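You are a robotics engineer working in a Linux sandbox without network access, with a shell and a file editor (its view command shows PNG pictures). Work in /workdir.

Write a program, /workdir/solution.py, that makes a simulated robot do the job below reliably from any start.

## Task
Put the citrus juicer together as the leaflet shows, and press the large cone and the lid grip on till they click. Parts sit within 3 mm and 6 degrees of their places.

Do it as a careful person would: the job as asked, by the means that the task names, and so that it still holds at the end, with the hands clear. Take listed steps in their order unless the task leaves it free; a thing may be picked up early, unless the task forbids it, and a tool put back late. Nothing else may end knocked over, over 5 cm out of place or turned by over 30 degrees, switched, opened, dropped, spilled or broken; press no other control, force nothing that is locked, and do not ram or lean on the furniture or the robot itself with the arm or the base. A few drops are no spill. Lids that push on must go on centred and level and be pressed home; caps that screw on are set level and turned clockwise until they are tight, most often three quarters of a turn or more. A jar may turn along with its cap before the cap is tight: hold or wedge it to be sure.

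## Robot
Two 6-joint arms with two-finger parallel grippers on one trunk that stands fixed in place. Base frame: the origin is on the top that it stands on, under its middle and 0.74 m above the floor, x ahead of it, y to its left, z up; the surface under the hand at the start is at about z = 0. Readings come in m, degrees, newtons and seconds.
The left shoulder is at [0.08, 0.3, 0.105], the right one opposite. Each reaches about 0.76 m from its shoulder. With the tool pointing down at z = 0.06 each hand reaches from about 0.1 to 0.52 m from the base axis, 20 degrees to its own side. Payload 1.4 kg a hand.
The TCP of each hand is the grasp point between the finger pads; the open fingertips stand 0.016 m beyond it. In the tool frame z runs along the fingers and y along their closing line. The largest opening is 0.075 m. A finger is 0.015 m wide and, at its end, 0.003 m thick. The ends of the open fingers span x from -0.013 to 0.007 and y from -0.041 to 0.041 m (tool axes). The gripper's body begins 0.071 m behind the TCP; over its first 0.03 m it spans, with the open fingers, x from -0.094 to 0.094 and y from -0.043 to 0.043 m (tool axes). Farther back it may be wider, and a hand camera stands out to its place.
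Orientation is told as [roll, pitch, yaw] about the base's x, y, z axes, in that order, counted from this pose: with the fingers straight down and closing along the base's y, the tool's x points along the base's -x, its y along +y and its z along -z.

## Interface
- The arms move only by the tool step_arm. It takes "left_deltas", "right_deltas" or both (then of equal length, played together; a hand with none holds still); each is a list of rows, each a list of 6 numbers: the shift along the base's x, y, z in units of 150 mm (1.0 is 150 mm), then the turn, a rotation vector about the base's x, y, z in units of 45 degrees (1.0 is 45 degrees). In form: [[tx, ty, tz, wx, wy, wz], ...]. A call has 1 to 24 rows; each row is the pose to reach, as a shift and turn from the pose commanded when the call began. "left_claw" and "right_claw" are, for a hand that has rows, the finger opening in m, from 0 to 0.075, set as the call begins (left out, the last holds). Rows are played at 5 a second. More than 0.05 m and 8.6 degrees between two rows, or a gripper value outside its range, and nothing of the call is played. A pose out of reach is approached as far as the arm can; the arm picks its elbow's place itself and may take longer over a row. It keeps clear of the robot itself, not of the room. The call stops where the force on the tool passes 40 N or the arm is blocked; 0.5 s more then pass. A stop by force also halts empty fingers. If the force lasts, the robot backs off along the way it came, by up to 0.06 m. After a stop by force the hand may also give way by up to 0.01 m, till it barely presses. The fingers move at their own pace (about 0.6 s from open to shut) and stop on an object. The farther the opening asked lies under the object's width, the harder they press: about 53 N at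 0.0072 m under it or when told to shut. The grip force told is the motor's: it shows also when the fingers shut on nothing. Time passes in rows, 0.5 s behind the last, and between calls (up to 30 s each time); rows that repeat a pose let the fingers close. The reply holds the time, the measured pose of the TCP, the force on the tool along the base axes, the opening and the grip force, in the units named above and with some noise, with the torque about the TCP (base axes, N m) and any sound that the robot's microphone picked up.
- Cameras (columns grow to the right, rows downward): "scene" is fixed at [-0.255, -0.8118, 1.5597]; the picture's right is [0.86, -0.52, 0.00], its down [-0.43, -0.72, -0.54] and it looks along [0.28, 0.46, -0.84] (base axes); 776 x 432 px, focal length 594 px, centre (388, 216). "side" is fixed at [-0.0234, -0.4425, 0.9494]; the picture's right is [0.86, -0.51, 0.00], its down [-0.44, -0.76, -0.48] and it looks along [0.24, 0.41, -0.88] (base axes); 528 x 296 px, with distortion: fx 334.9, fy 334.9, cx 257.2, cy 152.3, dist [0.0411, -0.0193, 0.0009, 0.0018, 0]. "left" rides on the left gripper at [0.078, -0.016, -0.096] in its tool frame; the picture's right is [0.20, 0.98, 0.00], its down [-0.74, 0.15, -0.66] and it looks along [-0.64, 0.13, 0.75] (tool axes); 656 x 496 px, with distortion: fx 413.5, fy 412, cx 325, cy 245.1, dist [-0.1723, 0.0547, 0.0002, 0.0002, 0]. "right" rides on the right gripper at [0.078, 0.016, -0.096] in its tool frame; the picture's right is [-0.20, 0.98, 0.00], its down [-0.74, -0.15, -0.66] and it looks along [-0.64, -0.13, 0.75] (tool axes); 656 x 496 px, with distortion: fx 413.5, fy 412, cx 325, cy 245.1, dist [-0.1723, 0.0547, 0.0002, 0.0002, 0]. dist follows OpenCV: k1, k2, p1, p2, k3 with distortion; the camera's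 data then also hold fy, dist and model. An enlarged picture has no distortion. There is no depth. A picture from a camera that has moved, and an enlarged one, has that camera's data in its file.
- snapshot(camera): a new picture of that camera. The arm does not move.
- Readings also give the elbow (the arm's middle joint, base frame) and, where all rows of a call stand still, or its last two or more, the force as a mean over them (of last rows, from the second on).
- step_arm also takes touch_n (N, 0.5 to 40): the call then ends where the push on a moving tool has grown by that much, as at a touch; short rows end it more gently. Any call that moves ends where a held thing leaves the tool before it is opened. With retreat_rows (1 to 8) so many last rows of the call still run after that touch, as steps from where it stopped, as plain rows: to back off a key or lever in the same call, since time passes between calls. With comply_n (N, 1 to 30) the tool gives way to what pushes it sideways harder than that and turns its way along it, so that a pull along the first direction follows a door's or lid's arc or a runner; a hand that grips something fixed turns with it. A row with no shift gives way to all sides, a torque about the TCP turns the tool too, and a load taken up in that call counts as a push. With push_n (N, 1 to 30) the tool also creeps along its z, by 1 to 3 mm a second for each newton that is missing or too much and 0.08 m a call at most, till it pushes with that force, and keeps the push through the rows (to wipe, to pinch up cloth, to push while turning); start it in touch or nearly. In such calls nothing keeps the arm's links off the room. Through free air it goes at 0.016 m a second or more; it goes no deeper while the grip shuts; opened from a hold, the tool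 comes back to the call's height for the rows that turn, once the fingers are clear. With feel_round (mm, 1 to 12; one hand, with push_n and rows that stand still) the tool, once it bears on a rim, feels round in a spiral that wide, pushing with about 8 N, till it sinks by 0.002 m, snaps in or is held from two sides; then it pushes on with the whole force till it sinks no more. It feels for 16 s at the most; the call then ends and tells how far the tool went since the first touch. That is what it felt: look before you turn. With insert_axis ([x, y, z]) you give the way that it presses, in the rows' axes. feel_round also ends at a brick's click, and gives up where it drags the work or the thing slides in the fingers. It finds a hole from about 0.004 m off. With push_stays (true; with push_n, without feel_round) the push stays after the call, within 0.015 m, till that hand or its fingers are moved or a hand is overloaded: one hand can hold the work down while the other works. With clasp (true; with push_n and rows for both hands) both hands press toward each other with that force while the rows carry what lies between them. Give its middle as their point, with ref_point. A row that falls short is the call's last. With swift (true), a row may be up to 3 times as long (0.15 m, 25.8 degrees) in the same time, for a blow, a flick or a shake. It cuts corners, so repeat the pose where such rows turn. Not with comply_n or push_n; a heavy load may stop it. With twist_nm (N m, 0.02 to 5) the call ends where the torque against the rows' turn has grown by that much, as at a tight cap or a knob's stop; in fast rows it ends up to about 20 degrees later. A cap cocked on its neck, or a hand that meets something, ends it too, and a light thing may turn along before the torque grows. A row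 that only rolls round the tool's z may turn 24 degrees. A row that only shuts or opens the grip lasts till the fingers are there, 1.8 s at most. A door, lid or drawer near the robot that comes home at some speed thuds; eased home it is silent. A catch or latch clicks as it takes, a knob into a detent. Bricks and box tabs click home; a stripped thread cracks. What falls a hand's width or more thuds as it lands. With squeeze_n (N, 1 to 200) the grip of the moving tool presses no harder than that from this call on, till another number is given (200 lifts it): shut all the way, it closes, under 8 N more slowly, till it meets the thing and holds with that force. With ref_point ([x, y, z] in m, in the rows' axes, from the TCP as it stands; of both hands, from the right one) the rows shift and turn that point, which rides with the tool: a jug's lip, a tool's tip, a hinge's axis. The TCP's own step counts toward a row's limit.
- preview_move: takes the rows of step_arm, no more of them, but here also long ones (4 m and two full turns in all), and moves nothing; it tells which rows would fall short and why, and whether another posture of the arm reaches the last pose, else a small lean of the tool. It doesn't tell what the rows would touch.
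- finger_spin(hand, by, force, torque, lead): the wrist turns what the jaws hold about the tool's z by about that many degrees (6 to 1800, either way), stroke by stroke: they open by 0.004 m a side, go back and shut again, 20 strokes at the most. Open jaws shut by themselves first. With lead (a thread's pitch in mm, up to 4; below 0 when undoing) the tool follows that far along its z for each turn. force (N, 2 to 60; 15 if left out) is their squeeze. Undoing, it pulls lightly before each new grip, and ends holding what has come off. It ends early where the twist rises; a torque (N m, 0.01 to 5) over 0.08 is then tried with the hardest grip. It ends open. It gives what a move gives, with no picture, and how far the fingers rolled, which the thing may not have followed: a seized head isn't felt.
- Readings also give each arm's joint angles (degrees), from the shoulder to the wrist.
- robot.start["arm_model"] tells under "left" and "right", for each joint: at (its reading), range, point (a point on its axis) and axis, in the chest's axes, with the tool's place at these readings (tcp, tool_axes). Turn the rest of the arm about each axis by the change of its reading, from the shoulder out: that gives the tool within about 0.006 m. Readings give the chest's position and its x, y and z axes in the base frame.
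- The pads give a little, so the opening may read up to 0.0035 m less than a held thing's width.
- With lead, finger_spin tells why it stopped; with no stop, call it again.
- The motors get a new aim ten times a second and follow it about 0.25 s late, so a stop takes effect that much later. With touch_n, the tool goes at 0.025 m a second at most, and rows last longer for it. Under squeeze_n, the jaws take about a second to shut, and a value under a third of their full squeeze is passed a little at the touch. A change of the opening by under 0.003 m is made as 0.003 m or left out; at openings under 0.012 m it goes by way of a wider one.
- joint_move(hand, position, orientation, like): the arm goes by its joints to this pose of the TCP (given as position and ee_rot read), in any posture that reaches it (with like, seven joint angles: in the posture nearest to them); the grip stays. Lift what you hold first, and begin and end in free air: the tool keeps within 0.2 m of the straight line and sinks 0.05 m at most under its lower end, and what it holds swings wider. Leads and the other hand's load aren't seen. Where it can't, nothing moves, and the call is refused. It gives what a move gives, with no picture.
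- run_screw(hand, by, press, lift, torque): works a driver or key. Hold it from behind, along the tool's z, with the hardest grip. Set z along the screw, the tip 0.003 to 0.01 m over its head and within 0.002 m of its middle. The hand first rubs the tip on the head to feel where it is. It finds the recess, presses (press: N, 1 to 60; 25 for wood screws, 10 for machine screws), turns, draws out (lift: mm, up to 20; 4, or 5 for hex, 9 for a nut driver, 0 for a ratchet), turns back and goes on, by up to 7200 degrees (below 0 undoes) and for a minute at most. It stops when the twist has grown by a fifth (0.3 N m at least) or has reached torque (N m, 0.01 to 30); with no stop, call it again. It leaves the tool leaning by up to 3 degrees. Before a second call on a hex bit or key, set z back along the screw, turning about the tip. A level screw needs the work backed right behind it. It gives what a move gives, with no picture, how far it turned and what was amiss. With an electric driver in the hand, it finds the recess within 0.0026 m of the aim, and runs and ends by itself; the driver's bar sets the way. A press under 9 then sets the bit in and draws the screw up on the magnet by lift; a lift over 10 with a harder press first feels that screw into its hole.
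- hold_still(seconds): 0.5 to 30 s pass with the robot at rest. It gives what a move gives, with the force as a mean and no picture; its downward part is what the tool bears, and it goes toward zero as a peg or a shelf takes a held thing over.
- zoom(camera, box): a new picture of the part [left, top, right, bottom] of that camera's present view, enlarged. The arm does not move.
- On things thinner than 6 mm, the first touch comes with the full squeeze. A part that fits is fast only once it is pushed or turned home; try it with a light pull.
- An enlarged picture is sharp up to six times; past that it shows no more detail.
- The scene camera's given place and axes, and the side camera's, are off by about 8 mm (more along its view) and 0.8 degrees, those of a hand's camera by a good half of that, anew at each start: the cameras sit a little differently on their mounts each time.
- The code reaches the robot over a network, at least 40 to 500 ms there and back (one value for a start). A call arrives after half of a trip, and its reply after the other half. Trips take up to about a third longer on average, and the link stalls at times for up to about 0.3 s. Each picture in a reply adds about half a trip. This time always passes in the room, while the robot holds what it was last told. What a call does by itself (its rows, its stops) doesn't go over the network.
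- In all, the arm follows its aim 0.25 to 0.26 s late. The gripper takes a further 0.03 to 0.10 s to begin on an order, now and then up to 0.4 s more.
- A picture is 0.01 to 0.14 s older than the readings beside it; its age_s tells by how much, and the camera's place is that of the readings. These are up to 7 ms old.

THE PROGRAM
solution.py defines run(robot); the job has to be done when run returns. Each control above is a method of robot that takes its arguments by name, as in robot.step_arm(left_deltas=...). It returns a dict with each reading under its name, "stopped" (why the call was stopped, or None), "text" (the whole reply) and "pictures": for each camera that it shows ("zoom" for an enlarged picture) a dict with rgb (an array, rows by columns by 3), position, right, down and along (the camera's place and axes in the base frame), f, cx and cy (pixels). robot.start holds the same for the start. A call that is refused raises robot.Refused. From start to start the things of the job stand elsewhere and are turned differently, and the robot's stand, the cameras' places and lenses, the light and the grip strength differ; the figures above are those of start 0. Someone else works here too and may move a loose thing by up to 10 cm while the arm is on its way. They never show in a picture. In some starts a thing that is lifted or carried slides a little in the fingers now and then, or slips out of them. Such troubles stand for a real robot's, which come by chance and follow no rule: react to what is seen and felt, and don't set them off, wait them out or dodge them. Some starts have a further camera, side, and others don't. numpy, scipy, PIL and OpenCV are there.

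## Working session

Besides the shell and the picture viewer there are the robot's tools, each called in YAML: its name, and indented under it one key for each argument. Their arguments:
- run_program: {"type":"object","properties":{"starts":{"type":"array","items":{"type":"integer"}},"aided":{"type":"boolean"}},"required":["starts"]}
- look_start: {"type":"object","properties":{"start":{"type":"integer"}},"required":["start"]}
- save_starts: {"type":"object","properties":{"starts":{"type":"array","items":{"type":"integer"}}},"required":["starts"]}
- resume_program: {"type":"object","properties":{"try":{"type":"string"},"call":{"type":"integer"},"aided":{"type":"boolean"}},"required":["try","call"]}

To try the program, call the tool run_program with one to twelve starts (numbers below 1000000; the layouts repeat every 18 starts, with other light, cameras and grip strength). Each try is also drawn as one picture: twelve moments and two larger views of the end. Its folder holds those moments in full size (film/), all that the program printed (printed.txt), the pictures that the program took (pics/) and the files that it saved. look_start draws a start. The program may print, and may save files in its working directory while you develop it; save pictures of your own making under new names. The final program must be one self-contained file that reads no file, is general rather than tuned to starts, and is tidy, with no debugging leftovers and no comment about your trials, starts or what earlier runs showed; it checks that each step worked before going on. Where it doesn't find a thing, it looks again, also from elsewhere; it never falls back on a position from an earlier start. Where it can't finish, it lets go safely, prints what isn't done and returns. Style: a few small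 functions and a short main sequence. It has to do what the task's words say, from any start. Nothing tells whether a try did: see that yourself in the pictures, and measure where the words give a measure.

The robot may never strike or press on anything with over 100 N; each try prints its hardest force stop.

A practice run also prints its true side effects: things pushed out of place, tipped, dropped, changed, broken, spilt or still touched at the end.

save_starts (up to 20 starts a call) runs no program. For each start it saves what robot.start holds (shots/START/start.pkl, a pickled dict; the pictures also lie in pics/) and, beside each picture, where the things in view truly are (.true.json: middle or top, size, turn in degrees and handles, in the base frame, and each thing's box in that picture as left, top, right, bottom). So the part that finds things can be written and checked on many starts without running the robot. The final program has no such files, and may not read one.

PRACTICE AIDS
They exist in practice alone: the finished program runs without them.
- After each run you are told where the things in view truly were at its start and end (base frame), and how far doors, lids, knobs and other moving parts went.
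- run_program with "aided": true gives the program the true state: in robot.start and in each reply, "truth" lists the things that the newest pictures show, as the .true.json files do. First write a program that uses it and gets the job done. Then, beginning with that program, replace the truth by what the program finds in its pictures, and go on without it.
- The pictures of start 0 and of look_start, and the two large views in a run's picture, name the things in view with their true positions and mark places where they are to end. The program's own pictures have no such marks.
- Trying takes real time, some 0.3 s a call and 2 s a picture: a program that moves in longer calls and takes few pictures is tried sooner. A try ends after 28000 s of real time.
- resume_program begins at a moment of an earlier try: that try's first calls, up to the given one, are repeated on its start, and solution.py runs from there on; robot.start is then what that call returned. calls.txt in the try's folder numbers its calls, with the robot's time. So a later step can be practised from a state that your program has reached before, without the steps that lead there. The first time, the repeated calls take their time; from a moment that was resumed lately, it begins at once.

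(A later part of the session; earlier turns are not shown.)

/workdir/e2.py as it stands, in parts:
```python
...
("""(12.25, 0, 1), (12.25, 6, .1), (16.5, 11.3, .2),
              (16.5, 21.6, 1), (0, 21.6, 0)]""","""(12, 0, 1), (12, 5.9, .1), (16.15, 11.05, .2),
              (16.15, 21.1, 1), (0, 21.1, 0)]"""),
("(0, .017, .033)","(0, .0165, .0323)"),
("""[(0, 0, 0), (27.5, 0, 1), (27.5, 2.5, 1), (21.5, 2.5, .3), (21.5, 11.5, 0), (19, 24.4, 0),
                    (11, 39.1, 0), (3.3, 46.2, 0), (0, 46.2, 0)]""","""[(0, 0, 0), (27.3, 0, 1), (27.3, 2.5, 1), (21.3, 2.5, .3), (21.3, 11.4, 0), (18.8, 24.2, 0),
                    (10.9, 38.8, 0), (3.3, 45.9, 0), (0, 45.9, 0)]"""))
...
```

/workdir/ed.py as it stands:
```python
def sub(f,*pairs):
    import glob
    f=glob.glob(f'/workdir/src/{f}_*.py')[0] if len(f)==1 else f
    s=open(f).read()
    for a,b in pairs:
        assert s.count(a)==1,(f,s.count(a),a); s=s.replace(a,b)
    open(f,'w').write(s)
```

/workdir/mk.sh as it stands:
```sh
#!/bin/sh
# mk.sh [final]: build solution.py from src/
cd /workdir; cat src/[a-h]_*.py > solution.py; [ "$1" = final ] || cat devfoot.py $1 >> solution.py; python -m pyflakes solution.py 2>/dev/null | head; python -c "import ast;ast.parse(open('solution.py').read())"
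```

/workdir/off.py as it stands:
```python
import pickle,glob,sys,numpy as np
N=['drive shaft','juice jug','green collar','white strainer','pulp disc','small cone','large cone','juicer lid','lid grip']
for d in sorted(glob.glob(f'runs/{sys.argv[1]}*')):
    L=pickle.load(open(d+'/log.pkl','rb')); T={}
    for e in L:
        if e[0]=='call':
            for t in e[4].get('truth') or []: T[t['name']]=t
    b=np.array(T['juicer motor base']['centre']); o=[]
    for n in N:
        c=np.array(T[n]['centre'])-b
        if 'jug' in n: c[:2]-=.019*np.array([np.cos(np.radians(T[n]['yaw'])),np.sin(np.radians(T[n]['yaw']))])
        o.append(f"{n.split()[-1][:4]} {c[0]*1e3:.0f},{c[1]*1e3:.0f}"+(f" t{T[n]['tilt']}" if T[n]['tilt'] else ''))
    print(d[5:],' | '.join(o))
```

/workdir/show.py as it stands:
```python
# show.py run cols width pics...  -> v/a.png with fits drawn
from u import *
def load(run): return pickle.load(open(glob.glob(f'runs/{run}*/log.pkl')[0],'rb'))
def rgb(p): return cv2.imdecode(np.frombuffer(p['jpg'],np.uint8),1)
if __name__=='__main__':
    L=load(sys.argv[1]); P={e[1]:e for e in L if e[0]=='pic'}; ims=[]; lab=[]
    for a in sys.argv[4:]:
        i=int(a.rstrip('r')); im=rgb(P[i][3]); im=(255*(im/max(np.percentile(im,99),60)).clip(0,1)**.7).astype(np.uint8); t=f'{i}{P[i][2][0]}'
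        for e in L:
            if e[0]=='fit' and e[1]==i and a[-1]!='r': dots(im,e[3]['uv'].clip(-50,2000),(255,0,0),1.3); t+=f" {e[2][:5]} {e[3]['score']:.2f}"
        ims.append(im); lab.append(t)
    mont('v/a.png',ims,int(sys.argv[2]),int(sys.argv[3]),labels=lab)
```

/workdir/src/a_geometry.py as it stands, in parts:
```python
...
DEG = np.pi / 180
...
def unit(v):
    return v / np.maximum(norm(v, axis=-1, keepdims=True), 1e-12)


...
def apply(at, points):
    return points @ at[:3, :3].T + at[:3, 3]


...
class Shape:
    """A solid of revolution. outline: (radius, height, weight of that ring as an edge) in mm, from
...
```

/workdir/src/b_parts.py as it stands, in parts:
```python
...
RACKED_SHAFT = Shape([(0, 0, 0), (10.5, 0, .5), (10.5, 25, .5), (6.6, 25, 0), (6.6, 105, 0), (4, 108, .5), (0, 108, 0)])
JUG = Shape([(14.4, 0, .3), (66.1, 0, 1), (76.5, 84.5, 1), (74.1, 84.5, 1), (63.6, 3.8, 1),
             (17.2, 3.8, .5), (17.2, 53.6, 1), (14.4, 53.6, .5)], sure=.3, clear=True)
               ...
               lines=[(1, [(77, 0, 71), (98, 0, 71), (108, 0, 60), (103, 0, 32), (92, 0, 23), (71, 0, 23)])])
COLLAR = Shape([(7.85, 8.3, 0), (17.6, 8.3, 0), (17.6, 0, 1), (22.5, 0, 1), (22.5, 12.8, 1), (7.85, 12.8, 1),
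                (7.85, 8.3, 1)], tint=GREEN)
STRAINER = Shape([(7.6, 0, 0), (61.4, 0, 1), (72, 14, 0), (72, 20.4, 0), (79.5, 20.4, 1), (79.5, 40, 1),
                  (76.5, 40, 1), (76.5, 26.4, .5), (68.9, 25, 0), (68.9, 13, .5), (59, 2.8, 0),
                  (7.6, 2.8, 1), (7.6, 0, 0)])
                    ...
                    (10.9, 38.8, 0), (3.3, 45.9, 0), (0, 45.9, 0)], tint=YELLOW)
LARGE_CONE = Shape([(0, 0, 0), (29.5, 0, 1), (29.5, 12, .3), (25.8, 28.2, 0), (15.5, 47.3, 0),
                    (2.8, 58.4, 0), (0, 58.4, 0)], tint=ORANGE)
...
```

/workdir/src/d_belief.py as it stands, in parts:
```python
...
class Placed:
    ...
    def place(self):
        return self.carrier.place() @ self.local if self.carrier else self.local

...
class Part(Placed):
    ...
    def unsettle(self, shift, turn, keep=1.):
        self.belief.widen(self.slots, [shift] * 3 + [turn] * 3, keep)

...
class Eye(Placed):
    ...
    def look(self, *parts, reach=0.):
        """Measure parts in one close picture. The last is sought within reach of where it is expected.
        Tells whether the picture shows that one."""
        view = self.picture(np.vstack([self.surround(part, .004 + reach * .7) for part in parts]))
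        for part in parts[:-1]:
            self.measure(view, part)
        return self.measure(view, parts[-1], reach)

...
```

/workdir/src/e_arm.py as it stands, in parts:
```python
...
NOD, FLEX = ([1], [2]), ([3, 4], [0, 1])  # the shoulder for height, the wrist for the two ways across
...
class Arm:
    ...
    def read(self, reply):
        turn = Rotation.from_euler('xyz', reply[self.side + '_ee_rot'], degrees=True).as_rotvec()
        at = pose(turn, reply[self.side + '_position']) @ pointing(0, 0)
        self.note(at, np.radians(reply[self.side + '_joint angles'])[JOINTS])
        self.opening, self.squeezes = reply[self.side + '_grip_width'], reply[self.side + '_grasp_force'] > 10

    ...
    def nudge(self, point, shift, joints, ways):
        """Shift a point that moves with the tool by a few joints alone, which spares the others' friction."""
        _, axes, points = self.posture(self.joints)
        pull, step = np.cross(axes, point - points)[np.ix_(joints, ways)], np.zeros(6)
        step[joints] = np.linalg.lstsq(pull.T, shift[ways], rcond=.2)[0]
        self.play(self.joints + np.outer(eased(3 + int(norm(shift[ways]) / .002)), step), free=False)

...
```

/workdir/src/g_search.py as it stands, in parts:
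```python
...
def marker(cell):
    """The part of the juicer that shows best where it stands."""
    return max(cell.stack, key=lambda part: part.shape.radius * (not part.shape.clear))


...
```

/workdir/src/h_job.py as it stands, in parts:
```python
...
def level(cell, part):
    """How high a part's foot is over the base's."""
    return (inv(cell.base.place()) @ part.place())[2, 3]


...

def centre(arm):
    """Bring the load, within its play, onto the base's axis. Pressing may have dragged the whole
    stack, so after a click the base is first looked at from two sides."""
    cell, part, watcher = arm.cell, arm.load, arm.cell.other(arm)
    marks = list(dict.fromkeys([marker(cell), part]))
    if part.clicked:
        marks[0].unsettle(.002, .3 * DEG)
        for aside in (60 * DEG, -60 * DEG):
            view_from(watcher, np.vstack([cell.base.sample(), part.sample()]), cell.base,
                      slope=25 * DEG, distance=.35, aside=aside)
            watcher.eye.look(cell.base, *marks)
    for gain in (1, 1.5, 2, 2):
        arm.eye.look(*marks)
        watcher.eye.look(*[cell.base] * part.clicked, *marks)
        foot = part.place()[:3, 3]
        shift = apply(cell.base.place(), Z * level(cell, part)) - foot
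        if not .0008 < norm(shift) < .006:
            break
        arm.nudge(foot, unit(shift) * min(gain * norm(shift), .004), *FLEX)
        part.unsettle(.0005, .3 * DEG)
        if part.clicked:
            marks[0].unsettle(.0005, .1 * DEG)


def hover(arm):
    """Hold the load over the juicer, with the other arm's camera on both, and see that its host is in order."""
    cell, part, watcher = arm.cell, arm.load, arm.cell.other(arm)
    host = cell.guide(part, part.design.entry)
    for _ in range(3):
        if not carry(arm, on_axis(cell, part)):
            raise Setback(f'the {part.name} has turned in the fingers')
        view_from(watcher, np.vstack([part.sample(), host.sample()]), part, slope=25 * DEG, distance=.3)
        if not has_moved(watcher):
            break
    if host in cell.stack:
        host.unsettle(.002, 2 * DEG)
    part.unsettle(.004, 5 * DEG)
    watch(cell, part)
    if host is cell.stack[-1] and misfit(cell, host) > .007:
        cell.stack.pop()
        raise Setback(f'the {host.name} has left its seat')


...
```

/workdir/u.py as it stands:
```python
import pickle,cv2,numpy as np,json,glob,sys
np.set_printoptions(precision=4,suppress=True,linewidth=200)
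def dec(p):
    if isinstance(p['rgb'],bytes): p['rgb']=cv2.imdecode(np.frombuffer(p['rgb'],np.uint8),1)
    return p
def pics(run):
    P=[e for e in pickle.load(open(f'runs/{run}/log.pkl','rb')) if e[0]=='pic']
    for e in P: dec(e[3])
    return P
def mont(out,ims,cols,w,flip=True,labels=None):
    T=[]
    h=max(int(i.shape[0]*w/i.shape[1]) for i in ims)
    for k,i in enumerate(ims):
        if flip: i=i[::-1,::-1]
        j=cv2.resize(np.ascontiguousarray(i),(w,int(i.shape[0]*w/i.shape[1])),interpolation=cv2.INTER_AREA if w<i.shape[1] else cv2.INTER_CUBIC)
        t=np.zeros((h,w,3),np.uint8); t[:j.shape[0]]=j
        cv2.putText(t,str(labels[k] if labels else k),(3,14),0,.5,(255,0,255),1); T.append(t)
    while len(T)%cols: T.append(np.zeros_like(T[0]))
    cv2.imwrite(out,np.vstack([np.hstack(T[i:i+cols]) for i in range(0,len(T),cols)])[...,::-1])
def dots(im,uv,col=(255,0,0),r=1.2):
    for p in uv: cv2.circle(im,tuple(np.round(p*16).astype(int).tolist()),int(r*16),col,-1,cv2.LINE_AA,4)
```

```bash
cd /workdir && cat > t45.py <<'E'
from u import *
for d in sorted(glob.glob('runs/028*')):
    L=pickle.load(open(d+'/log.pkl','rb')); P={e[1]:e for e in L if e[0]=='pic'}; F={}
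    for e in L:
        if e[0]=='fit': F.setdefault(e[1],{})[e[2]]=e[3]
    for n,f in F.items():
        if {'base','strainer','large cone'}<=set(f):
            T=P[n][3]['truth']; cam=f['base']['cam']; mid=lambda k,h:(f[k]['at']@[0,0,h,1])[:3]
            b=np.array(T['juicer motor base']['centre']); ray=b-cam[:3,3]; h=ray*[1,1,0]; h/=np.linalg.norm(h); lat=np.array([h[1],-h[0],0])
            o=[]
            for k,tn,hh in (('strainer','white strainer',.02),('large cone','large cone',.0292)):
                e=(mid(k,hh)-mid('base',.0375))-(np.array(T[tn]['centre'])-b); o.append(np.round([e@lat*1e3,e@h*1e3,e[2]*1e3],1))
            t=lambda k:np.round(np.degrees([f[k]['at'][:3,2]@lat,f[k]['at'][:3,2]@h]),1)
            print(d[5:],n,P[n][2][0],'brg',round(np.degrees(np.arctan2(h[1],h[0]))),'dist',round(np.linalg.norm(ray),2),'camz',round(cam[2,3],2),*o,'tilt b',t('base'),'s',t('strainer'),'sc',round(f['base']['score'],2),len(f['base']['uv']),'yaw',T['juicer motor base']['yaw'])
E
python t45.py
```

```text
028_start126 168 r brg 66 dist 0.38 camz 0.26 [0.6 4.1 0.5] [0.4 3.8 1. ] tilt b [0.2 1. ] s [0.  0.3] sc 0.62 176 yaw -80.0
028_start126 169 r brg 21 dist 0.38 camz 0.26 [-1.1  3.  -0.6] [-1.2  3.6 -0.5] tilt b [-0.1  0.6] s [-0.1  0.3] sc 0.63 172 yaw -80.0
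028_start142 185 r brg 92 dist 0.38 camz 0.2 [ 2.6 -1.8  2.1] [-0.9  1.8 -1. ] tilt b [0.2 0.1] s [0.1 0.6] sc 0.62 176 yaw -1.0
028_start142 186 r brg 32 dist 0.37 camz 0.26 [-0.2  2.8 -0.5] [ 0.8 -0.6  1. ] tilt b [0.3 0.2] s [ 0.  -0.1] sc 0.57 180 yaw -1.0
028_start144 178 r brg 66 dist 0.38 camz 0.25 [-1.7  5.   1.7] [-1.1  3.2  2.9] tilt b [0.1 1.4] s [-0.1  0.2] sc 0.62 186 yaw -80.0
028_start144 179 r brg 21 dist 0.38 camz 0.26 [-0.6  2.1 -1.2] [ 0.2  0.8 -0.1] tilt b [-0.1  1. ] s [-0.2  0.2] sc 0.59 169 yaw -80.0
028_start147 168 r brg 70 dist 0.36 camz 0.2 [ 1.3 -4.  -0.9] [-0.8  0.7 -3.6] tilt b [ 0.3 -0.2] s [0.  0.6] sc 0.52 190 yaw -100.0
028_start147 169 r brg 23 dist 0.38 camz 0.26 [-2.1  3.4 -0.1] [-2.1  2.2 -2.3] tilt b [-0.1  0.2] s [0.1 0.3] sc 0.58 171 yaw -100.0
028_start148 154 r brg 69 dist 0.37 camz 0.25 [-0.5  4.4  1.5] [ 0.5  3.4 -0.1] tilt b [0.1 0.2] s [0.3 0.2] sc 0.59 178 yaw -85.0
028_start148 155 r brg 23 dist 0.38 camz 0.25 [-2.6  1.8 -1.3] [-2.2  2.3 -1.9] tilt b [-0.2  0.2] s [0.1 0.3] sc 0.62 179 yaw -85.0
028_start149 170 r brg 66 dist 0.38 camz 0.25 [-0.7  6.   0.7] [-0.3  5.   0.2] tilt b [-0.5  0.2] s [-0.3  0.3] sc 0.67 177 yaw 179.0
028_start149 171 r brg 22 dist 0.39 camz 0.26 [-1.8  2.1 -1.3] [-1.9  1.6 -0.3] tilt b [-0.2  0.4] s [-0.3 -0.1] sc 0.65 174 yaw 179.0
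028_start150 24 r brg 49 dist 0.55 camz 0.29 [-1.4  2.   0.5] [-3.3  4.  -2.6] tilt b [-0.7  0.9] s [ 0. -0.] sc 0.56 275 yaw -90.0
028_start150 164 r brg 92 dist 0.38 camz 0.2 [ 4.  -1.5  1.4] [ 3.1  2.5 -0.6] tilt b [0.2 0.3] s [-0.2  1. ] sc 0.64 178 yaw -90.0
028_start150 165 r brg 17 dist 0.37 camz 0.2 [-0.  -1.3 -2.4] [-1.7  0.7 -4.2] tilt b [-0.1  0. ] s [-0.2  0.4] sc 0.62 196 yaw -90.0
028_start152 160 r brg 44 dist 0.38 camz 0.26 [-1.7  3.8 -0. ] [-1.6  1.3  1. ] tilt b [ 0. -0.] s [0.  0.2] sc 0.61 169 yaw -89.0
028_start152 161 r brg 14 dist 0.39 camz 0.26 [-2.2  2.5 -0.2] [-2.3  1.3  0.2] tilt b [0.2 0.7] s [0.  0.3] sc 0.59 178 yaw -89.0
028_start154 163 r brg 76 dist 0.38 camz 0.2 [ 1.  -1.8  1.1] [-0.3  2.9 -2.5] tilt b [0.4 0.8] s [0.1 0.8] sc 0.65 182 yaw 93.0
028_start154 164 r brg 18 dist 0.39 camz 0.26 [-1.2  3.9 -0.2] [-1.4  2.2 -1.3] tilt b [0.3 0.9] s [-0.1  0.3] sc 0.62 177 yaw 93.0
028_start155 171 r brg 75 dist 0.38 camz 0.26 [-0.9  4.3  0.6] [-1.2  3.8  1. ] tilt b [0.3 0.9] s [0.3 0.1] sc 0.69 171 yaw 179.0
028_start155 172 r brg 30 dist 0.38 camz 0.25 [-1.7  2.7 -1.7] [-1.4  1.  -0.7] tilt b [-0.1  0.5] s [0.1 0.3] sc 0.66 171 yaw 179.0
028_start158 151 r brg 87 dist 0.38 camz 0.25 [0.8 4.1 1.3] [0.7 4.7 1.5] tilt b [0.2 0.2] s [0.2 0.1] sc 0.68 180 yaw 4.0
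028_start158 152 r brg 42 dist 0.38 camz 0.25 [-0.6  2.9 -0.4] [-0.7  3.5 -0.3] tilt b [ 0.4 -0. ] s [ 0. -0.] sc 0.68 190 yaw 4.0
028_start161 157 r brg 82 dist 0.37 camz 0.2 [ 2.9 -2.4  1.3] [ 3.5  1.4 -0.4] tilt b [0.6 0.8] s [-0.1  0.9] sc 0.62 179 yaw -107.0
028_start161 158 r brg 22 dist 0.38 camz 0.26 [-1.2  2.4 -1.8] [-0.5  2.1 -2.4] tilt b [-0.1  0.4] s [-0.   0.2] sc 0.63 176 yaw -107.0
```

```bash
cd /workdir && python show.py 028_start152 2 900 161r 161 160r 160
```

```text
(no output)
```

View /workdir/v/a.png

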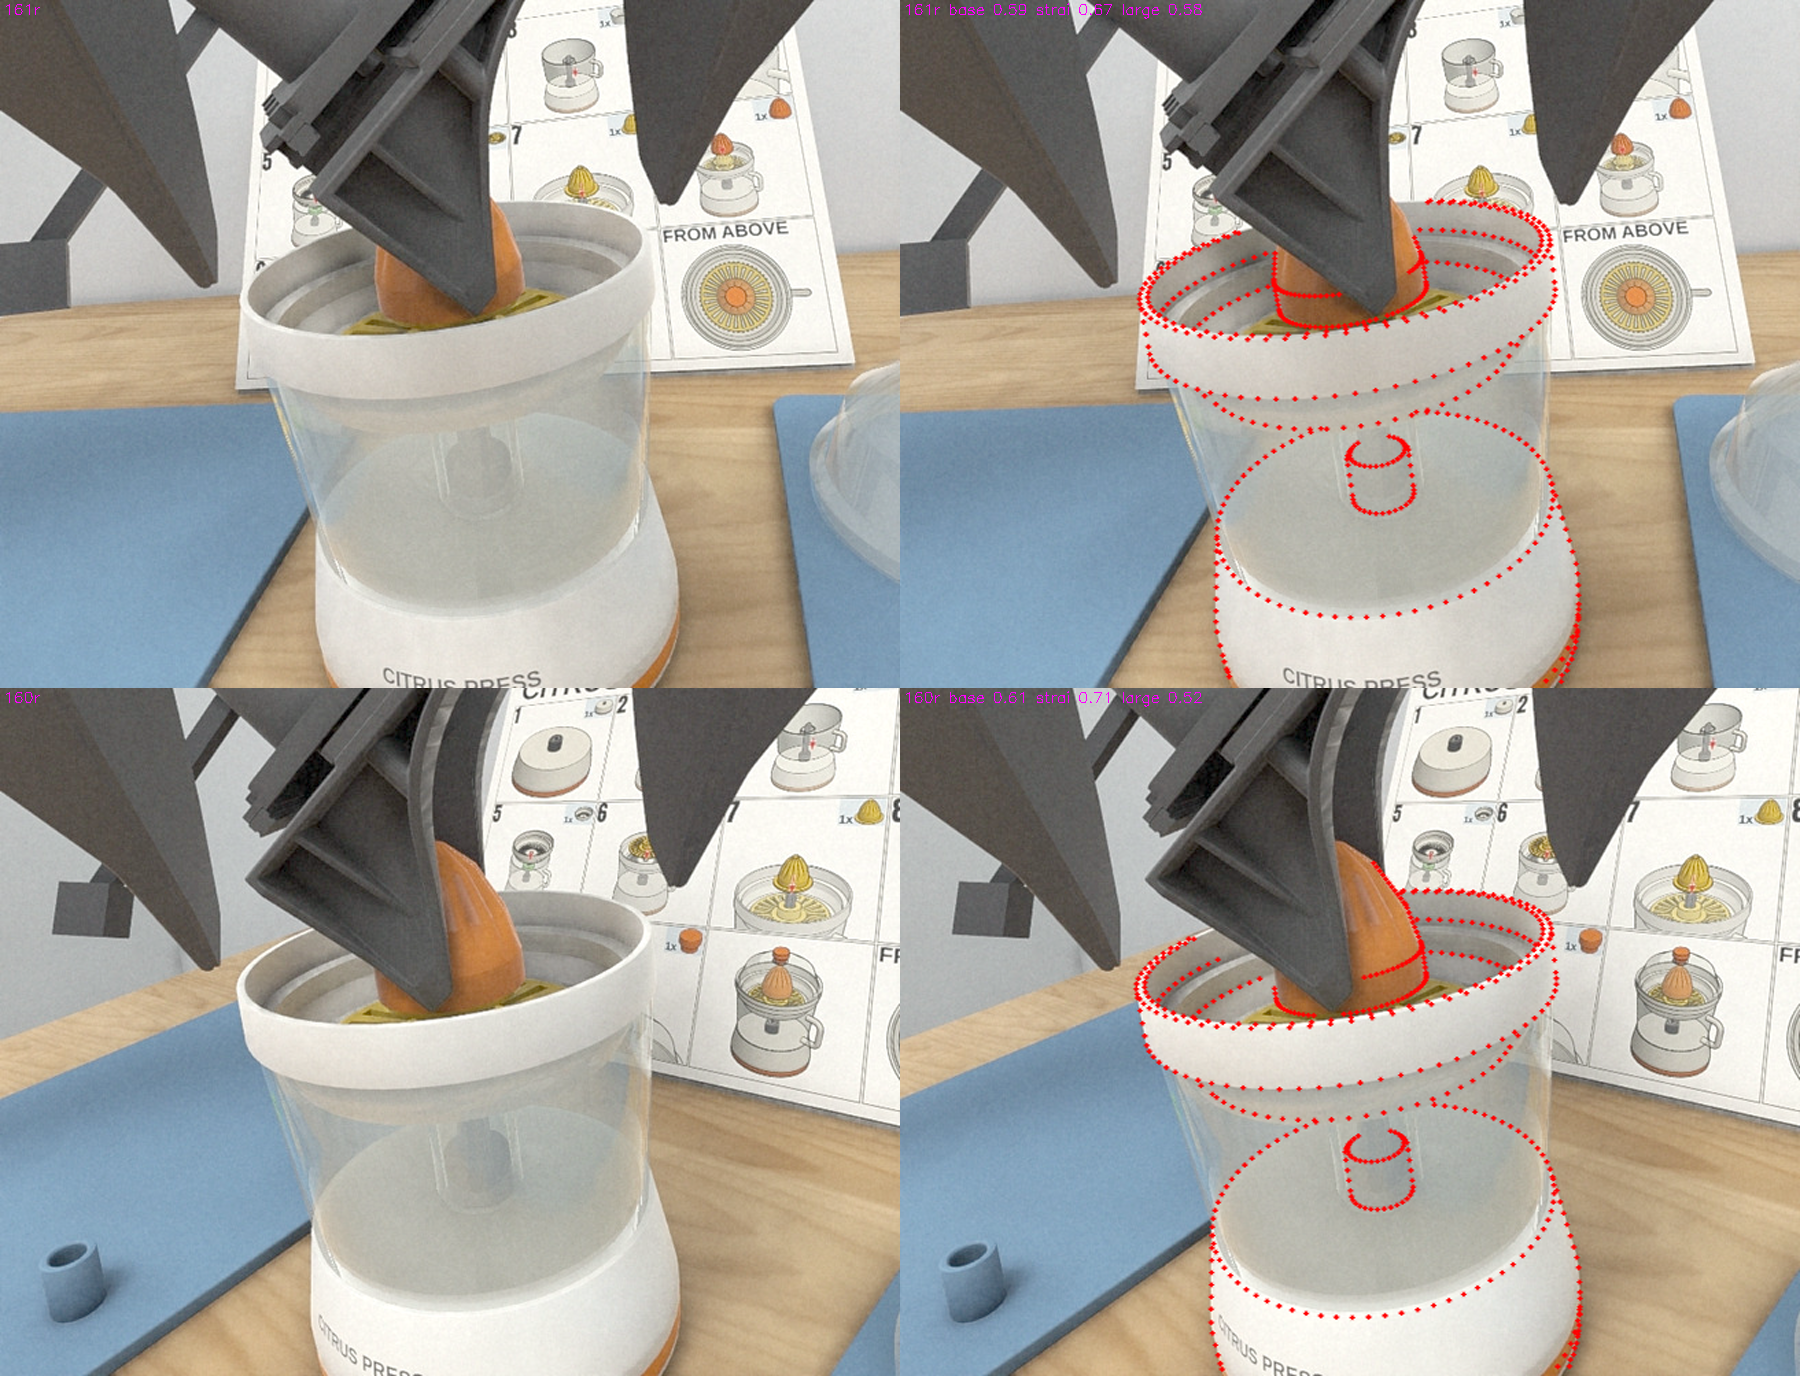

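```bash
cd /workdir && cat off2.py | head -30; python off.py 027 | cut -c1-200; python off2.py 027 2>&1 | head -70 | cut -c1-200; diff src_old7/h_job.py src/h_job.py
```

```text
# off2.py RUN : true offsets of the stack from the base axis at each event
import pickle,glob,sys,re,numpy as np
N=['drive shaft','juice jug','white strainer','pulp disc','small cone','large cone','juicer lid']
for d in sorted(glob.glob(f'runs/{sys.argv[1]}*')):
    if len(sys.argv)>2 and d.split('start')[1] not in sys.argv[2:]: continue
    L=pickle.load(open(d+'/log.pkl','rb')); T={}; H={}
    for e in L:
        if e[0]=='call':
            for t in e[4].get('truth') or []: T[t['name']]=t
            H[e[1]]=dict(T)
    print(d[5:]); n=0; part=''; pend=None; last=None
    for l in open(d+'/out.txt'):
        if l.startswith('#'): n=int(l.split()[0][1:])
        if l.startswith('== plan'): part=' '.join(l.split(' tilt ')[0].split()[2:])
        if l.startswith(('== centre','== release','== press','== line_up')): pend=l.split()[1]
        if pend and l.startswith('   p'):
            T=H[min(n+1,max(H))]; b=np.array(T['juicer motor base']['centre']); o=[]
            for k in N:
                if k not in T: continue
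                c=np.array(T[k]['centre'])-b
                if 'jug' in k: c[:2]-=.019*np.array([np.cos(np.radians(T[k]['yaw'])),np.sin(np.radians(T[k]['yaw']))])
                if np.hypot(*c[:2])<.012: o.append(f"{k.split()[-1][:4]} {c[0]*1e3:.0f},{c[1]*1e3:.0f}")
            if pend!='line_up': print(f'  #{n} {part:16} {pend:8}',' | '.join(o))
            pend=None
027_start115 shaf -1,0 t1 | jug -1,1 | coll -1,1 | stra -2,1 | disc -2,1 | cone -2,0 | cone -2,0 | lid -2,0 | grip -2,0
027_start118 shaf -1,0 t1 | jug -0,-1 | coll 0,0 | stra 0,0 | disc -1,0 | cone -1,1 | cone -1,1 | lid -1,-1 | grip -1,-1
027_start120 shaf 0,1 t1 | jug 0,1 | coll 0,1 | stra 0,1 | disc -1,1 | cone -1,0 | cone -1,0 | lid 0,1 | grip 0,1
027_start121 shaf 1,0 | jug 2,-1 | coll 1,-1 | stra 1,-1 | disc 1,-1 | cone 1,0 | cone 1,0 | lid 1,-1 | grip 1,-1
027_start123 shaf 0,0 t1 | jug -1,-0 | coll 0,-1 | stra 0,0 | disc -1,-1 | cone -1,0 | cone -1,0 | lid -1,0 | grip -1,0
027_start125 shaf -1,1 t1 | jug -1,0 | coll -1,1 | stra -1,1 | disc -1,2 | cone -2,2 | cone -2,2 | lid -2,0 | grip -2,0
027_start126 shaf -1,1 t2 | jug -1,-0 | coll -1,0 | stra -1,0 | disc -2,0 | cone -3,1 | cone -3,1 | lid -1,1 | grip -1,1
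027_start127 shaf 1,-1 t2 | jug 0,0 | coll 1,0 | stra 1,0 | disc 1,-1 | cone 1,-2 | cone 1,-2 | lid 1,-1 | grip 1,-1
027_start130 shaf 0,0 | jug 1,-0 | coll 1,0 | stra 1,0 | disc 1,0 | cone 0,0 | cone 0,0 | lid 0,0 | grip 0,0
027_start131 shaf -1,0 t1 | jug -1,0 | coll -1,0 | stra -1,0 | disc -1,0 | cone -2,1 | cone -2,1 | lid -1,0 | grip -1,0
027_start135 shaf 1,1 t1 | jug 1,-0 | coll 1,1 | stra 1,1 | disc 1,2 | cone 1,2 | cone 1,2 | lid 2,1 | grip 2,1
027_start142 shaf 0,0 | jug 1,-0 | coll 0,0 | stra 0,0 | disc 0,1 | cone 0,0 | cone 0,0 | lid 0,1 | grip 0,1
027_start115
  #74 shaft left       centre   shaf 0,1
  #81 shaft left       release  shaf 0,0
  #126 jug left         centre   shaf 0,1 | jug -1,0
  #139 jug left         release  shaf 0,1 | jug -1,0
  #176 collar left      centre   shaf 0,0 | jug -1,0
  #183 collar left      release  shaf 0,0 | jug -1,0
  #227 strainer right   centre   shaf 0,0 | jug -1,0 | stra -1,1
  #234 strainer right   release  shaf 0,0 | jug -1,0 | stra -1,1
  #271 pulp disc left   centre   shaf 0,1 | jug -1,0 | stra -1,1 | disc -2,1
  #278 pulp disc left   release  shaf 0,1 | jug -1,0 | stra -1,1 | disc -1,1
  #314 small cone left  centre   shaf -1,1 | jug -1,0 | stra -1,1 | disc -1,1 | cone -3,1
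  #326 small cone left  release  shaf -1,1 | jug -1,0 | stra -1,1 | disc -1,1 | cone -2,1
  #372 large cone left  centre   shaf -1,1 | jug -1,1 | stra -2,1 | disc -2,2 | cone -3,2 | cone -3,2
  #382 large cone left  release  shaf -1,1 | jug -1,1 | stra -2,1 | disc -2,1 | cone -2,0 | cone -2,0
  #422 lid right        centre   shaf -1,0 | jug -1,1 | stra -2,1 | disc -2,1 | cone -2,0 | cone -2,0 | lid -2,0
  #429 lid right        release  shaf -1,0 | jug -1,1 | stra -2,1 | disc -2,1 | cone -2,0 | cone -2,0 | lid -2,0
  #471 lid grip right   centre   shaf -1,0 | jug -1,1 | stra -2,1 | disc -2,1 | cone -2,0 | cone -2,0 | lid -2,0
  #476 lid grip right   release  shaf -1,0 | jug -1,1 | stra -2,1 | disc -2,1 | cone -2,0 | cone -2,0 | lid -2,0
027_start118
  #95 shaft left       centre   shaf 0,0
  #102 shaft left       release  shaf 0,0
  #152 jug left         centre   shaf 0,0 | jug 0,0
  #160 jug left         release  shaf 0,0 | jug -0,0
  #210 collar right     centre   shaf 0,0 | jug 0,-1
  #217 collar right     release  shaf 0,0 | jug 0,-1
  #263 strainer right   centre   shaf 0,0 | jug -0,-1 | stra 0,0
  #270 strainer right   release  shaf 0,0 | jug -0,-1 | stra 0,0
  #313 pulp disc left   centre   shaf 0,0 | jug -0,-1 | stra 0,0 | disc 0,0
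  #320 pulp disc left   release  shaf 0,0 | jug -0,-1 | stra 0,0 | disc 0,0
  #354 small cone left  centre   shaf 0,0 | jug -0,-1 | stra 0,0 | disc -1,1 | cone -1,1
  #361 small cone left  release  shaf 0,0 | jug -0,-1 | stra 0,0 | disc -1,1 | cone -1,1
  #409 large cone left  centre   shaf -1,0 | jug -0,-1 | stra 0,0 | disc -1,1 | cone -1,1 | cone -1,1
  #414 large cone left  release  shaf -1,0 | jug -0,-1 | stra 0,0 | disc -1,1 | cone -1,1 | cone -1,1
  #474 lid right        centre   shaf -1,0 | jug -0,-1 | stra 0,0 | disc -1,1 | cone -1,1 | cone -1,1 | lid 0,-1
  #481 lid right        release  shaf -1,0 | jug -0,-1 | stra 0,0 | disc -1,1 | cone -1,1 | cone -1,1 | lid 0,-1
  #525 lid grip right   centre   shaf -1,0 | jug -0,-1 | stra 0,0 | disc -1,1 | cone -1,1 | cone -1,1 | lid 0,-1
  #536 lid grip right   release  shaf -1,0 | jug -0,-1 | stra 0,0 | disc -1,0 | cone -1,1 | cone -1,1 | lid -1,-1
027_start120
  #80 shaft left       centre   shaf 0,0
  #87 shaft left       release  shaf 0,0
  #142 jug left         centre   shaf 0,0 | jug 0,0
  #155 jug left         release  shaf 0,0 | jug -1,0
  #202 collar left      centre   shaf 0,0 | jug -1,1
  #209 collar left      release  shaf 0,0 | jug -1,1
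  #258 strainer right   centre   shaf 0,1 | jug -1,1 | stra -1,0
  #265 strainer right   release  shaf 0,1 | jug -1,1 | stra -1,0
  #312 pulp disc left   centre   shaf 0,0 | jug -1,1 | stra -1,1 | disc -1,1
  #319 pulp disc left   release  shaf 0,0 | jug -1,1 | stra -1,1 | disc 0,1
  #370 small cone right centre   shaf 0,0 | jug 0,1 | stra 1,1 | disc 1,1 | cone -1,0
  #377 small cone right release  shaf 0,1 | jug 0,1 | stra 1,1 | disc 1,1 | cone 0,0
  #427 large cone left  centre   shaf 0,1 | jug 0,1 | stra 0,1 | disc -1,1 | cone -1,1 | cone -1,1
  #432 large cone left  release  shaf 0,1 | jug 0,1 | stra 0,1 | disc -1,1 | cone -1,1 | cone -1,1
  #465 lid right        centre   shaf 0,1 | jug 0,1 | stra 0,1 | disc -1,1 | cone -1,0 | cone -1,0 | lid 1,1
  #478 lid right        release  shaf 0,1 | jug 0,1 | stra 0,1 | disc -1,1 | cone -1,0 | cone -1,0 | lid 0,1
  #520 lid grip right   centre   shaf 0,1 | jug 0,1 | stra 0,1 | disc -1,1 | cone -1,0 | cone -1,0 | lid 0,1
  #525 lid grip right   release  shaf 0,1 | jug 0,1 | stra 0,1 | disc -1,1 | cone -1,0 | cone -1,0 | lid 0,1
027_start121
  #81 shaft left       centre   shaf 0,-1
  #88 shaft left       release  shaf 0,-1
  #139 jug left         centre   shaf 0,0 | jug 2,-1
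  #147 jug left         release  shaf 0,0 | jug 1,-1
  #184 collar left      centre   shaf 0,0 | jug 1,0
  #193 collar left      release  shaf 0,0 | jug 1,0
  #240 strainer right   centre   shaf 1,0 | jug 1,-1 | stra 0,-1
  #248 strainer right   release  shaf 1,0 | jug 1,-1 | stra 0,0
  #295 pulp disc left   centre   shaf 0,0 | jug 1,-1 | stra 1,0 | disc 0,1
  #303 pulp disc left   release  shaf 0,0 | jug 1,-1 | stra 1,0 | disc 1,-1
  #347 small cone left  centre   shaf 1,0 | jug 2,-1 | stra 1,-1 | disc 1,-1 | cone 0,0
  #354 small cone left  release  shaf 1,0 | jug 2,-1 | stra 1,-1 | disc 1,-1 | cone 0,0
163,170c163,183
<     """Lift the load off its seat by a hair and bring it, within its play, onto the juicer's axis."""
<     cell, part = arm.cell, arm.load
<     for viewer in cell.arms:
<         viewer.eye.look(marker(cell), part)
<     foot = marker(cell).place()[:3, 3]
<     shift = foot + cell.base.place()[:3, 2] * (level(cell, part) - level(cell, marker(cell))) - part.place()[:3, 3]
<     if .001 < norm(shift) < .006:
<         arm.settle(pose(shift=shift + .001 * Z) @ arm.place(), .0007, part.local[:3, 3], free=False)
---
>     """Bring the load, within its play, onto the base's axis. Pressing may have dragged the whole
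>     stack, so after a click the base is first looked at from two sides."""
>     cell, part, watcher = arm.cell, arm.load, arm.cell.other(arm)
>     marks = list(dict.fromkeys([marker(cell), part]))
>     if part.clicked:
>         marks[0].unsettle(.002, .3 * DEG)
>         for aside in (60 * DEG, -60 * DEG):
>             view_from(watcher, np.vstack([cell.base.sample(), part.sample()]), cell.base,
>                       slope=25 * DEG, distance=.35, aside=aside)
>             watcher.eye.look(cell.base, *marks)
>     for gain in (1, 1.5, 2, 2):
>         arm.eye.look(*marks)
>         watcher.eye.look(*[cell.base] * part.clicked, *marks)
>         foot = part.place()[:3, 3]
>         shift = apply(cell.base.place(), Z * level(cell, part)) - foot
>         if not .0008 < norm(shift) < .006:
>             break
>         arm.nudge(foot, unit(shift) * min(gain * norm(shift), .004), *FLEX)
>         part.unsettle(.0005, .3 * DEG)
>         if part.clicked:
>             marks[0].unsettle(.0005, .1 * DEG)
244c257,259
<             if arm.load:
---
>             if arm.load and arm.load.clicked:
>                 release(arm, cell.base)
>             elif arm.load:
```

```bash
cd /workdir && cat > t46.py <<'E'
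# relative depth innovations per part; base slip during presses
from u import *
import collections
R=collections.defaultdict(list)
for d in sorted(glob.glob('runs/02[678]*')):
    L=pickle.load(open(d+'/log.pkl','rb')); P={e[1]:e for e in L if e[0]=='pic'}; B=[]
    for e in L:
        if e[0]=='call':
            for t in e[4].get('truth') or []:
                if t['name']=='juicer motor base' and (not B or B[-1][1]!=t['centre'][:2]): B.append((e[1],t['centre'][:2]))
                if d.endswith('161'): R['size',t['name']]=t['size']
        if e[0]=='fit' and e[3]['score']>.5 and P[e[1]][2]!='scene' and e[2]!='fingers':
            f=e[3]; cam=f['cam']; ray=f['at'][:3,3]-cam[:3,3]; r=np.linalg.norm(ray); u=ray/r
            if np.sqrt(u@f['doubt'][:3,:3]@u)<.0012:
                R[e[2],'own' if f['carrier']==P[e[1]][2] else 'other'].append([(f['at'][:3,3]-f['guess'][:3,3])@u/r*100,r])
    print(d[5:],[(n,*np.round((np.array(c)-B[0][1])*1e3).astype(int).tolist()) for n,c in B[1:]][:8])
    del L,P
for k,v in sorted(R.items()):
    if k[0]=='size': print(k,v); continue
    v=np.array(v); print(k,len(v),'depth % median',np.median(v[:,0]).round(2),'sd',v[:,0].std().round(2),'r',v[:,1].mean().round(2))
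E
python t46.py
```

```text
026_start108 []
026_start109 []
026_start110 []
026_start111 []
026_start112 []
026_start113 []
026_start114 []
026_start116 []
026_start117 []
026_start119 []
026_start122 []
026_start124 [(36, 77, 48)]
027_start115 []
027_start118 []
027_start120 []
027_start121 []
027_start123 []
027_start125 []
027_start126 []
027_start127 []
027_start130 []
027_start131 []
027_start135 []
027_start142 []
028_start126 []
028_start142 []
028_start144 []
028_start147 []
028_start148 []
028_start149 []
028_start150 []
028_start152 []
028_start154 []
028_start155 []
028_start158 []Traceback (most recent call last):
  File "/workdir/t46.py", line 11, in <module>
    if d.endswith('161'): R['size',t['name']]=t['size']
                                              ~^^^^^^^^
KeyError: 'size'
```

```bash
cd /workdir && sed -i "s/R\['size',t\['name'\]\]=t\['size'\]/R['size',t['name']]=t.get('size')/; s/^    print(d\[5:\].*$//" t46.py && python t46.py
```

```text
('base', 'other') 913 depth % median -0.02 sd 0.25 r 0.33
('collar', 'other') 424 depth % median 0.26 sd 0.21 r 0.29
('collar', 'own') 129 depth % median 0.34 sd 0.28 r 0.14
('holder', 'other') 1 depth % median -0.1 sd 0.0 r 0.33
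('jug', 'other') 65 depth % median 0.39 sd 0.65 r 0.25
('large cone', 'other') 373 depth % median 0.29 sd 0.35 r 0.27
('large cone', 'own') 36 depth % median 0.25 sd 0.21 r 0.14
('lid', 'other') 53 depth % median -0.09 sd 0.21 r 0.27
('lid grip', 'other') 140 depth % median 0.14 sd 0.42 r 0.21
('lid grip', 'own') 100 depth % median 0.79 sd 0.45 r 0.14
('pulp disc', 'other') 609 depth % median 0.01 sd 0.23 r 0.25
('pulp disc', 'own') 161 depth % median -0.12 sd 0.22 r 0.14
('shaft', 'other') 499 depth % median 0.04 sd 0.19 r 0.31
('shaft', 'own') 55 depth % median 0.16 sd 0.24 r 0.19
('size', 'blue drying board') [0.33, 0.33, 0.008]
('size', 'drive shaft') [0.012, 0.014, 0.108]
('size', 'green collar') [0.045, 0.045, 0.013]
('size', 'juice jug') [0.191, 0.153, 0.085]
('size', 'juicer leaflet') [0.42, 0.193, 0.265]
('size', 'juicer lid') [0.167, 0.167, 0.074]
('size', 'juicer motor base') [0.15, 0.15, 0.075]
('size', 'large cone') [0.059, 0.059, 0.058]
('size', 'lid grip') [0.033, 0.033, 0.022]
('size', 'pulp disc') [0.108, 0.108, 0.017]
('size', 'red napkin') None
('size', 'small cone') [0.055, 0.055, 0.046]
('size', 'white strainer') [0.159, 0.159, 0.04]
('small cone', 'other') 481 depth % median 0.12 sd 0.43 r 0.25
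('small cone', 'own') 109 depth % median 0.44 sd 0.26 r 0.14
('socket', 'other') 338 depth % median -0.23 sd 0.41 r 0.28
('strainer', 'other') 976 depth % median 0.24 sd 0.27 r 0.26
('strainer', 'own') 149 depth % median 0.2 sd 0.21 r 0.17
```

```bash
cd /workdir && python - <<'E'
from ed import sub
sub('b',
("JUG = Shape([(14.4, 0, .3), (66.1, 0, 1), (76.5, 84.5, 1), (74.1, 84.5, 1), (63.6, 3.8, 1),","JUG = Shape([(14.4, 0, .3), (65.9, 0, 1), (76.25, 84.5, 1), (73.85, 84.5, 1), (63.4, 3.8, 1),"),
("(17.6, 0, 1), (22.5, 0, 1), (22.5, 12.8, 1)","(17.6, 0, 1), (22.4, 0, 1), (22.4, 12.8, 1)"),
("""STRAINER = Shape([(7.6, 0, 0), (61.4, 0, 1), (72, 14, 0), (72, 20.4, 0), (79.5, 20.4, 1), (79.5, 40, 1),
                  (76.5, 40, 1), (76.5, 26.4, .5), (68.9, 25, 0), (68.9, 13, .5), (59, 2.8, 0),""",
"""STRAINER = Shape([(7.6, 0, 0), (61.2, 0, 1), (71.7, 14, 0), (71.7, 20.4, 0), (79.2, 20.4, 1), (79.2, 40, 1),
                  (76.2, 40, 1), (76.2, 26.4, .5), (68.6, 25, 0), (68.6, 13, .5), (58.8, 2.8, 0),"""),
("(27.3, 0, 1), (27.3, 2.5, 1), (21.3, 2.5, .3), (21.3, 11.4, 0), (18.8, 24.2, 0)","(27.2, 0, 1), (27.2, 2.5, 1), (21.2, 2.5, .3), (21.2, 11.4, 0), (18.7, 24.2, 0)"),
("(29.5, 0, 1), (29.5, 12, .3), (25.8, 28.2, 0), (15.5, 47.3, 0)","(29.35, 0, 1), (29.35, 12, .3), (25.7, 28.2, 0), (15.4, 47.3, 0)"),
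("""(12, 5.9, .1), (16.15, 11.05, .2),
              (16.15, 21.1, 1)""","""(12, 5.9, .1), (16.05, 11.05, .2),
              (16.05, 21.1, 1)"""))
s=open('src/h_job.py').read()
a=s.index('def centre(arm):'); b=s.index('def hover(arm):')
s=s[:a]+'''def centre(arm):
    """Bring the load, within its play, onto the base's axis. Pressing may have dragged the parts below it."""
    cell, part = arm.cell, arm.load
    marks = list(dict.fromkeys([marker(cell), part]))
    for gain in (1, 1.5, 2, 2):
        if part.clicked:
            marks[0].unsettle(.0007, .1 * DEG)
        for viewer in cell.arms:
            viewer.eye.look(*marks)
        foot = part.place()[:3, 3]
        shift = apply(cell.base.place(), Z * level(cell, part)) - foot
        if not .0008 < norm(shift) < .006:
            break
        arm.nudge(foot, unit(shift) * min(gain * norm(shift), .004), *FLEX)
        part.unsettle(.0005, .3 * DEG)


'''+s[b:]
open('src/h_job.py','w').write(s)
E
./mk.sh
```

```text
(no output)
```

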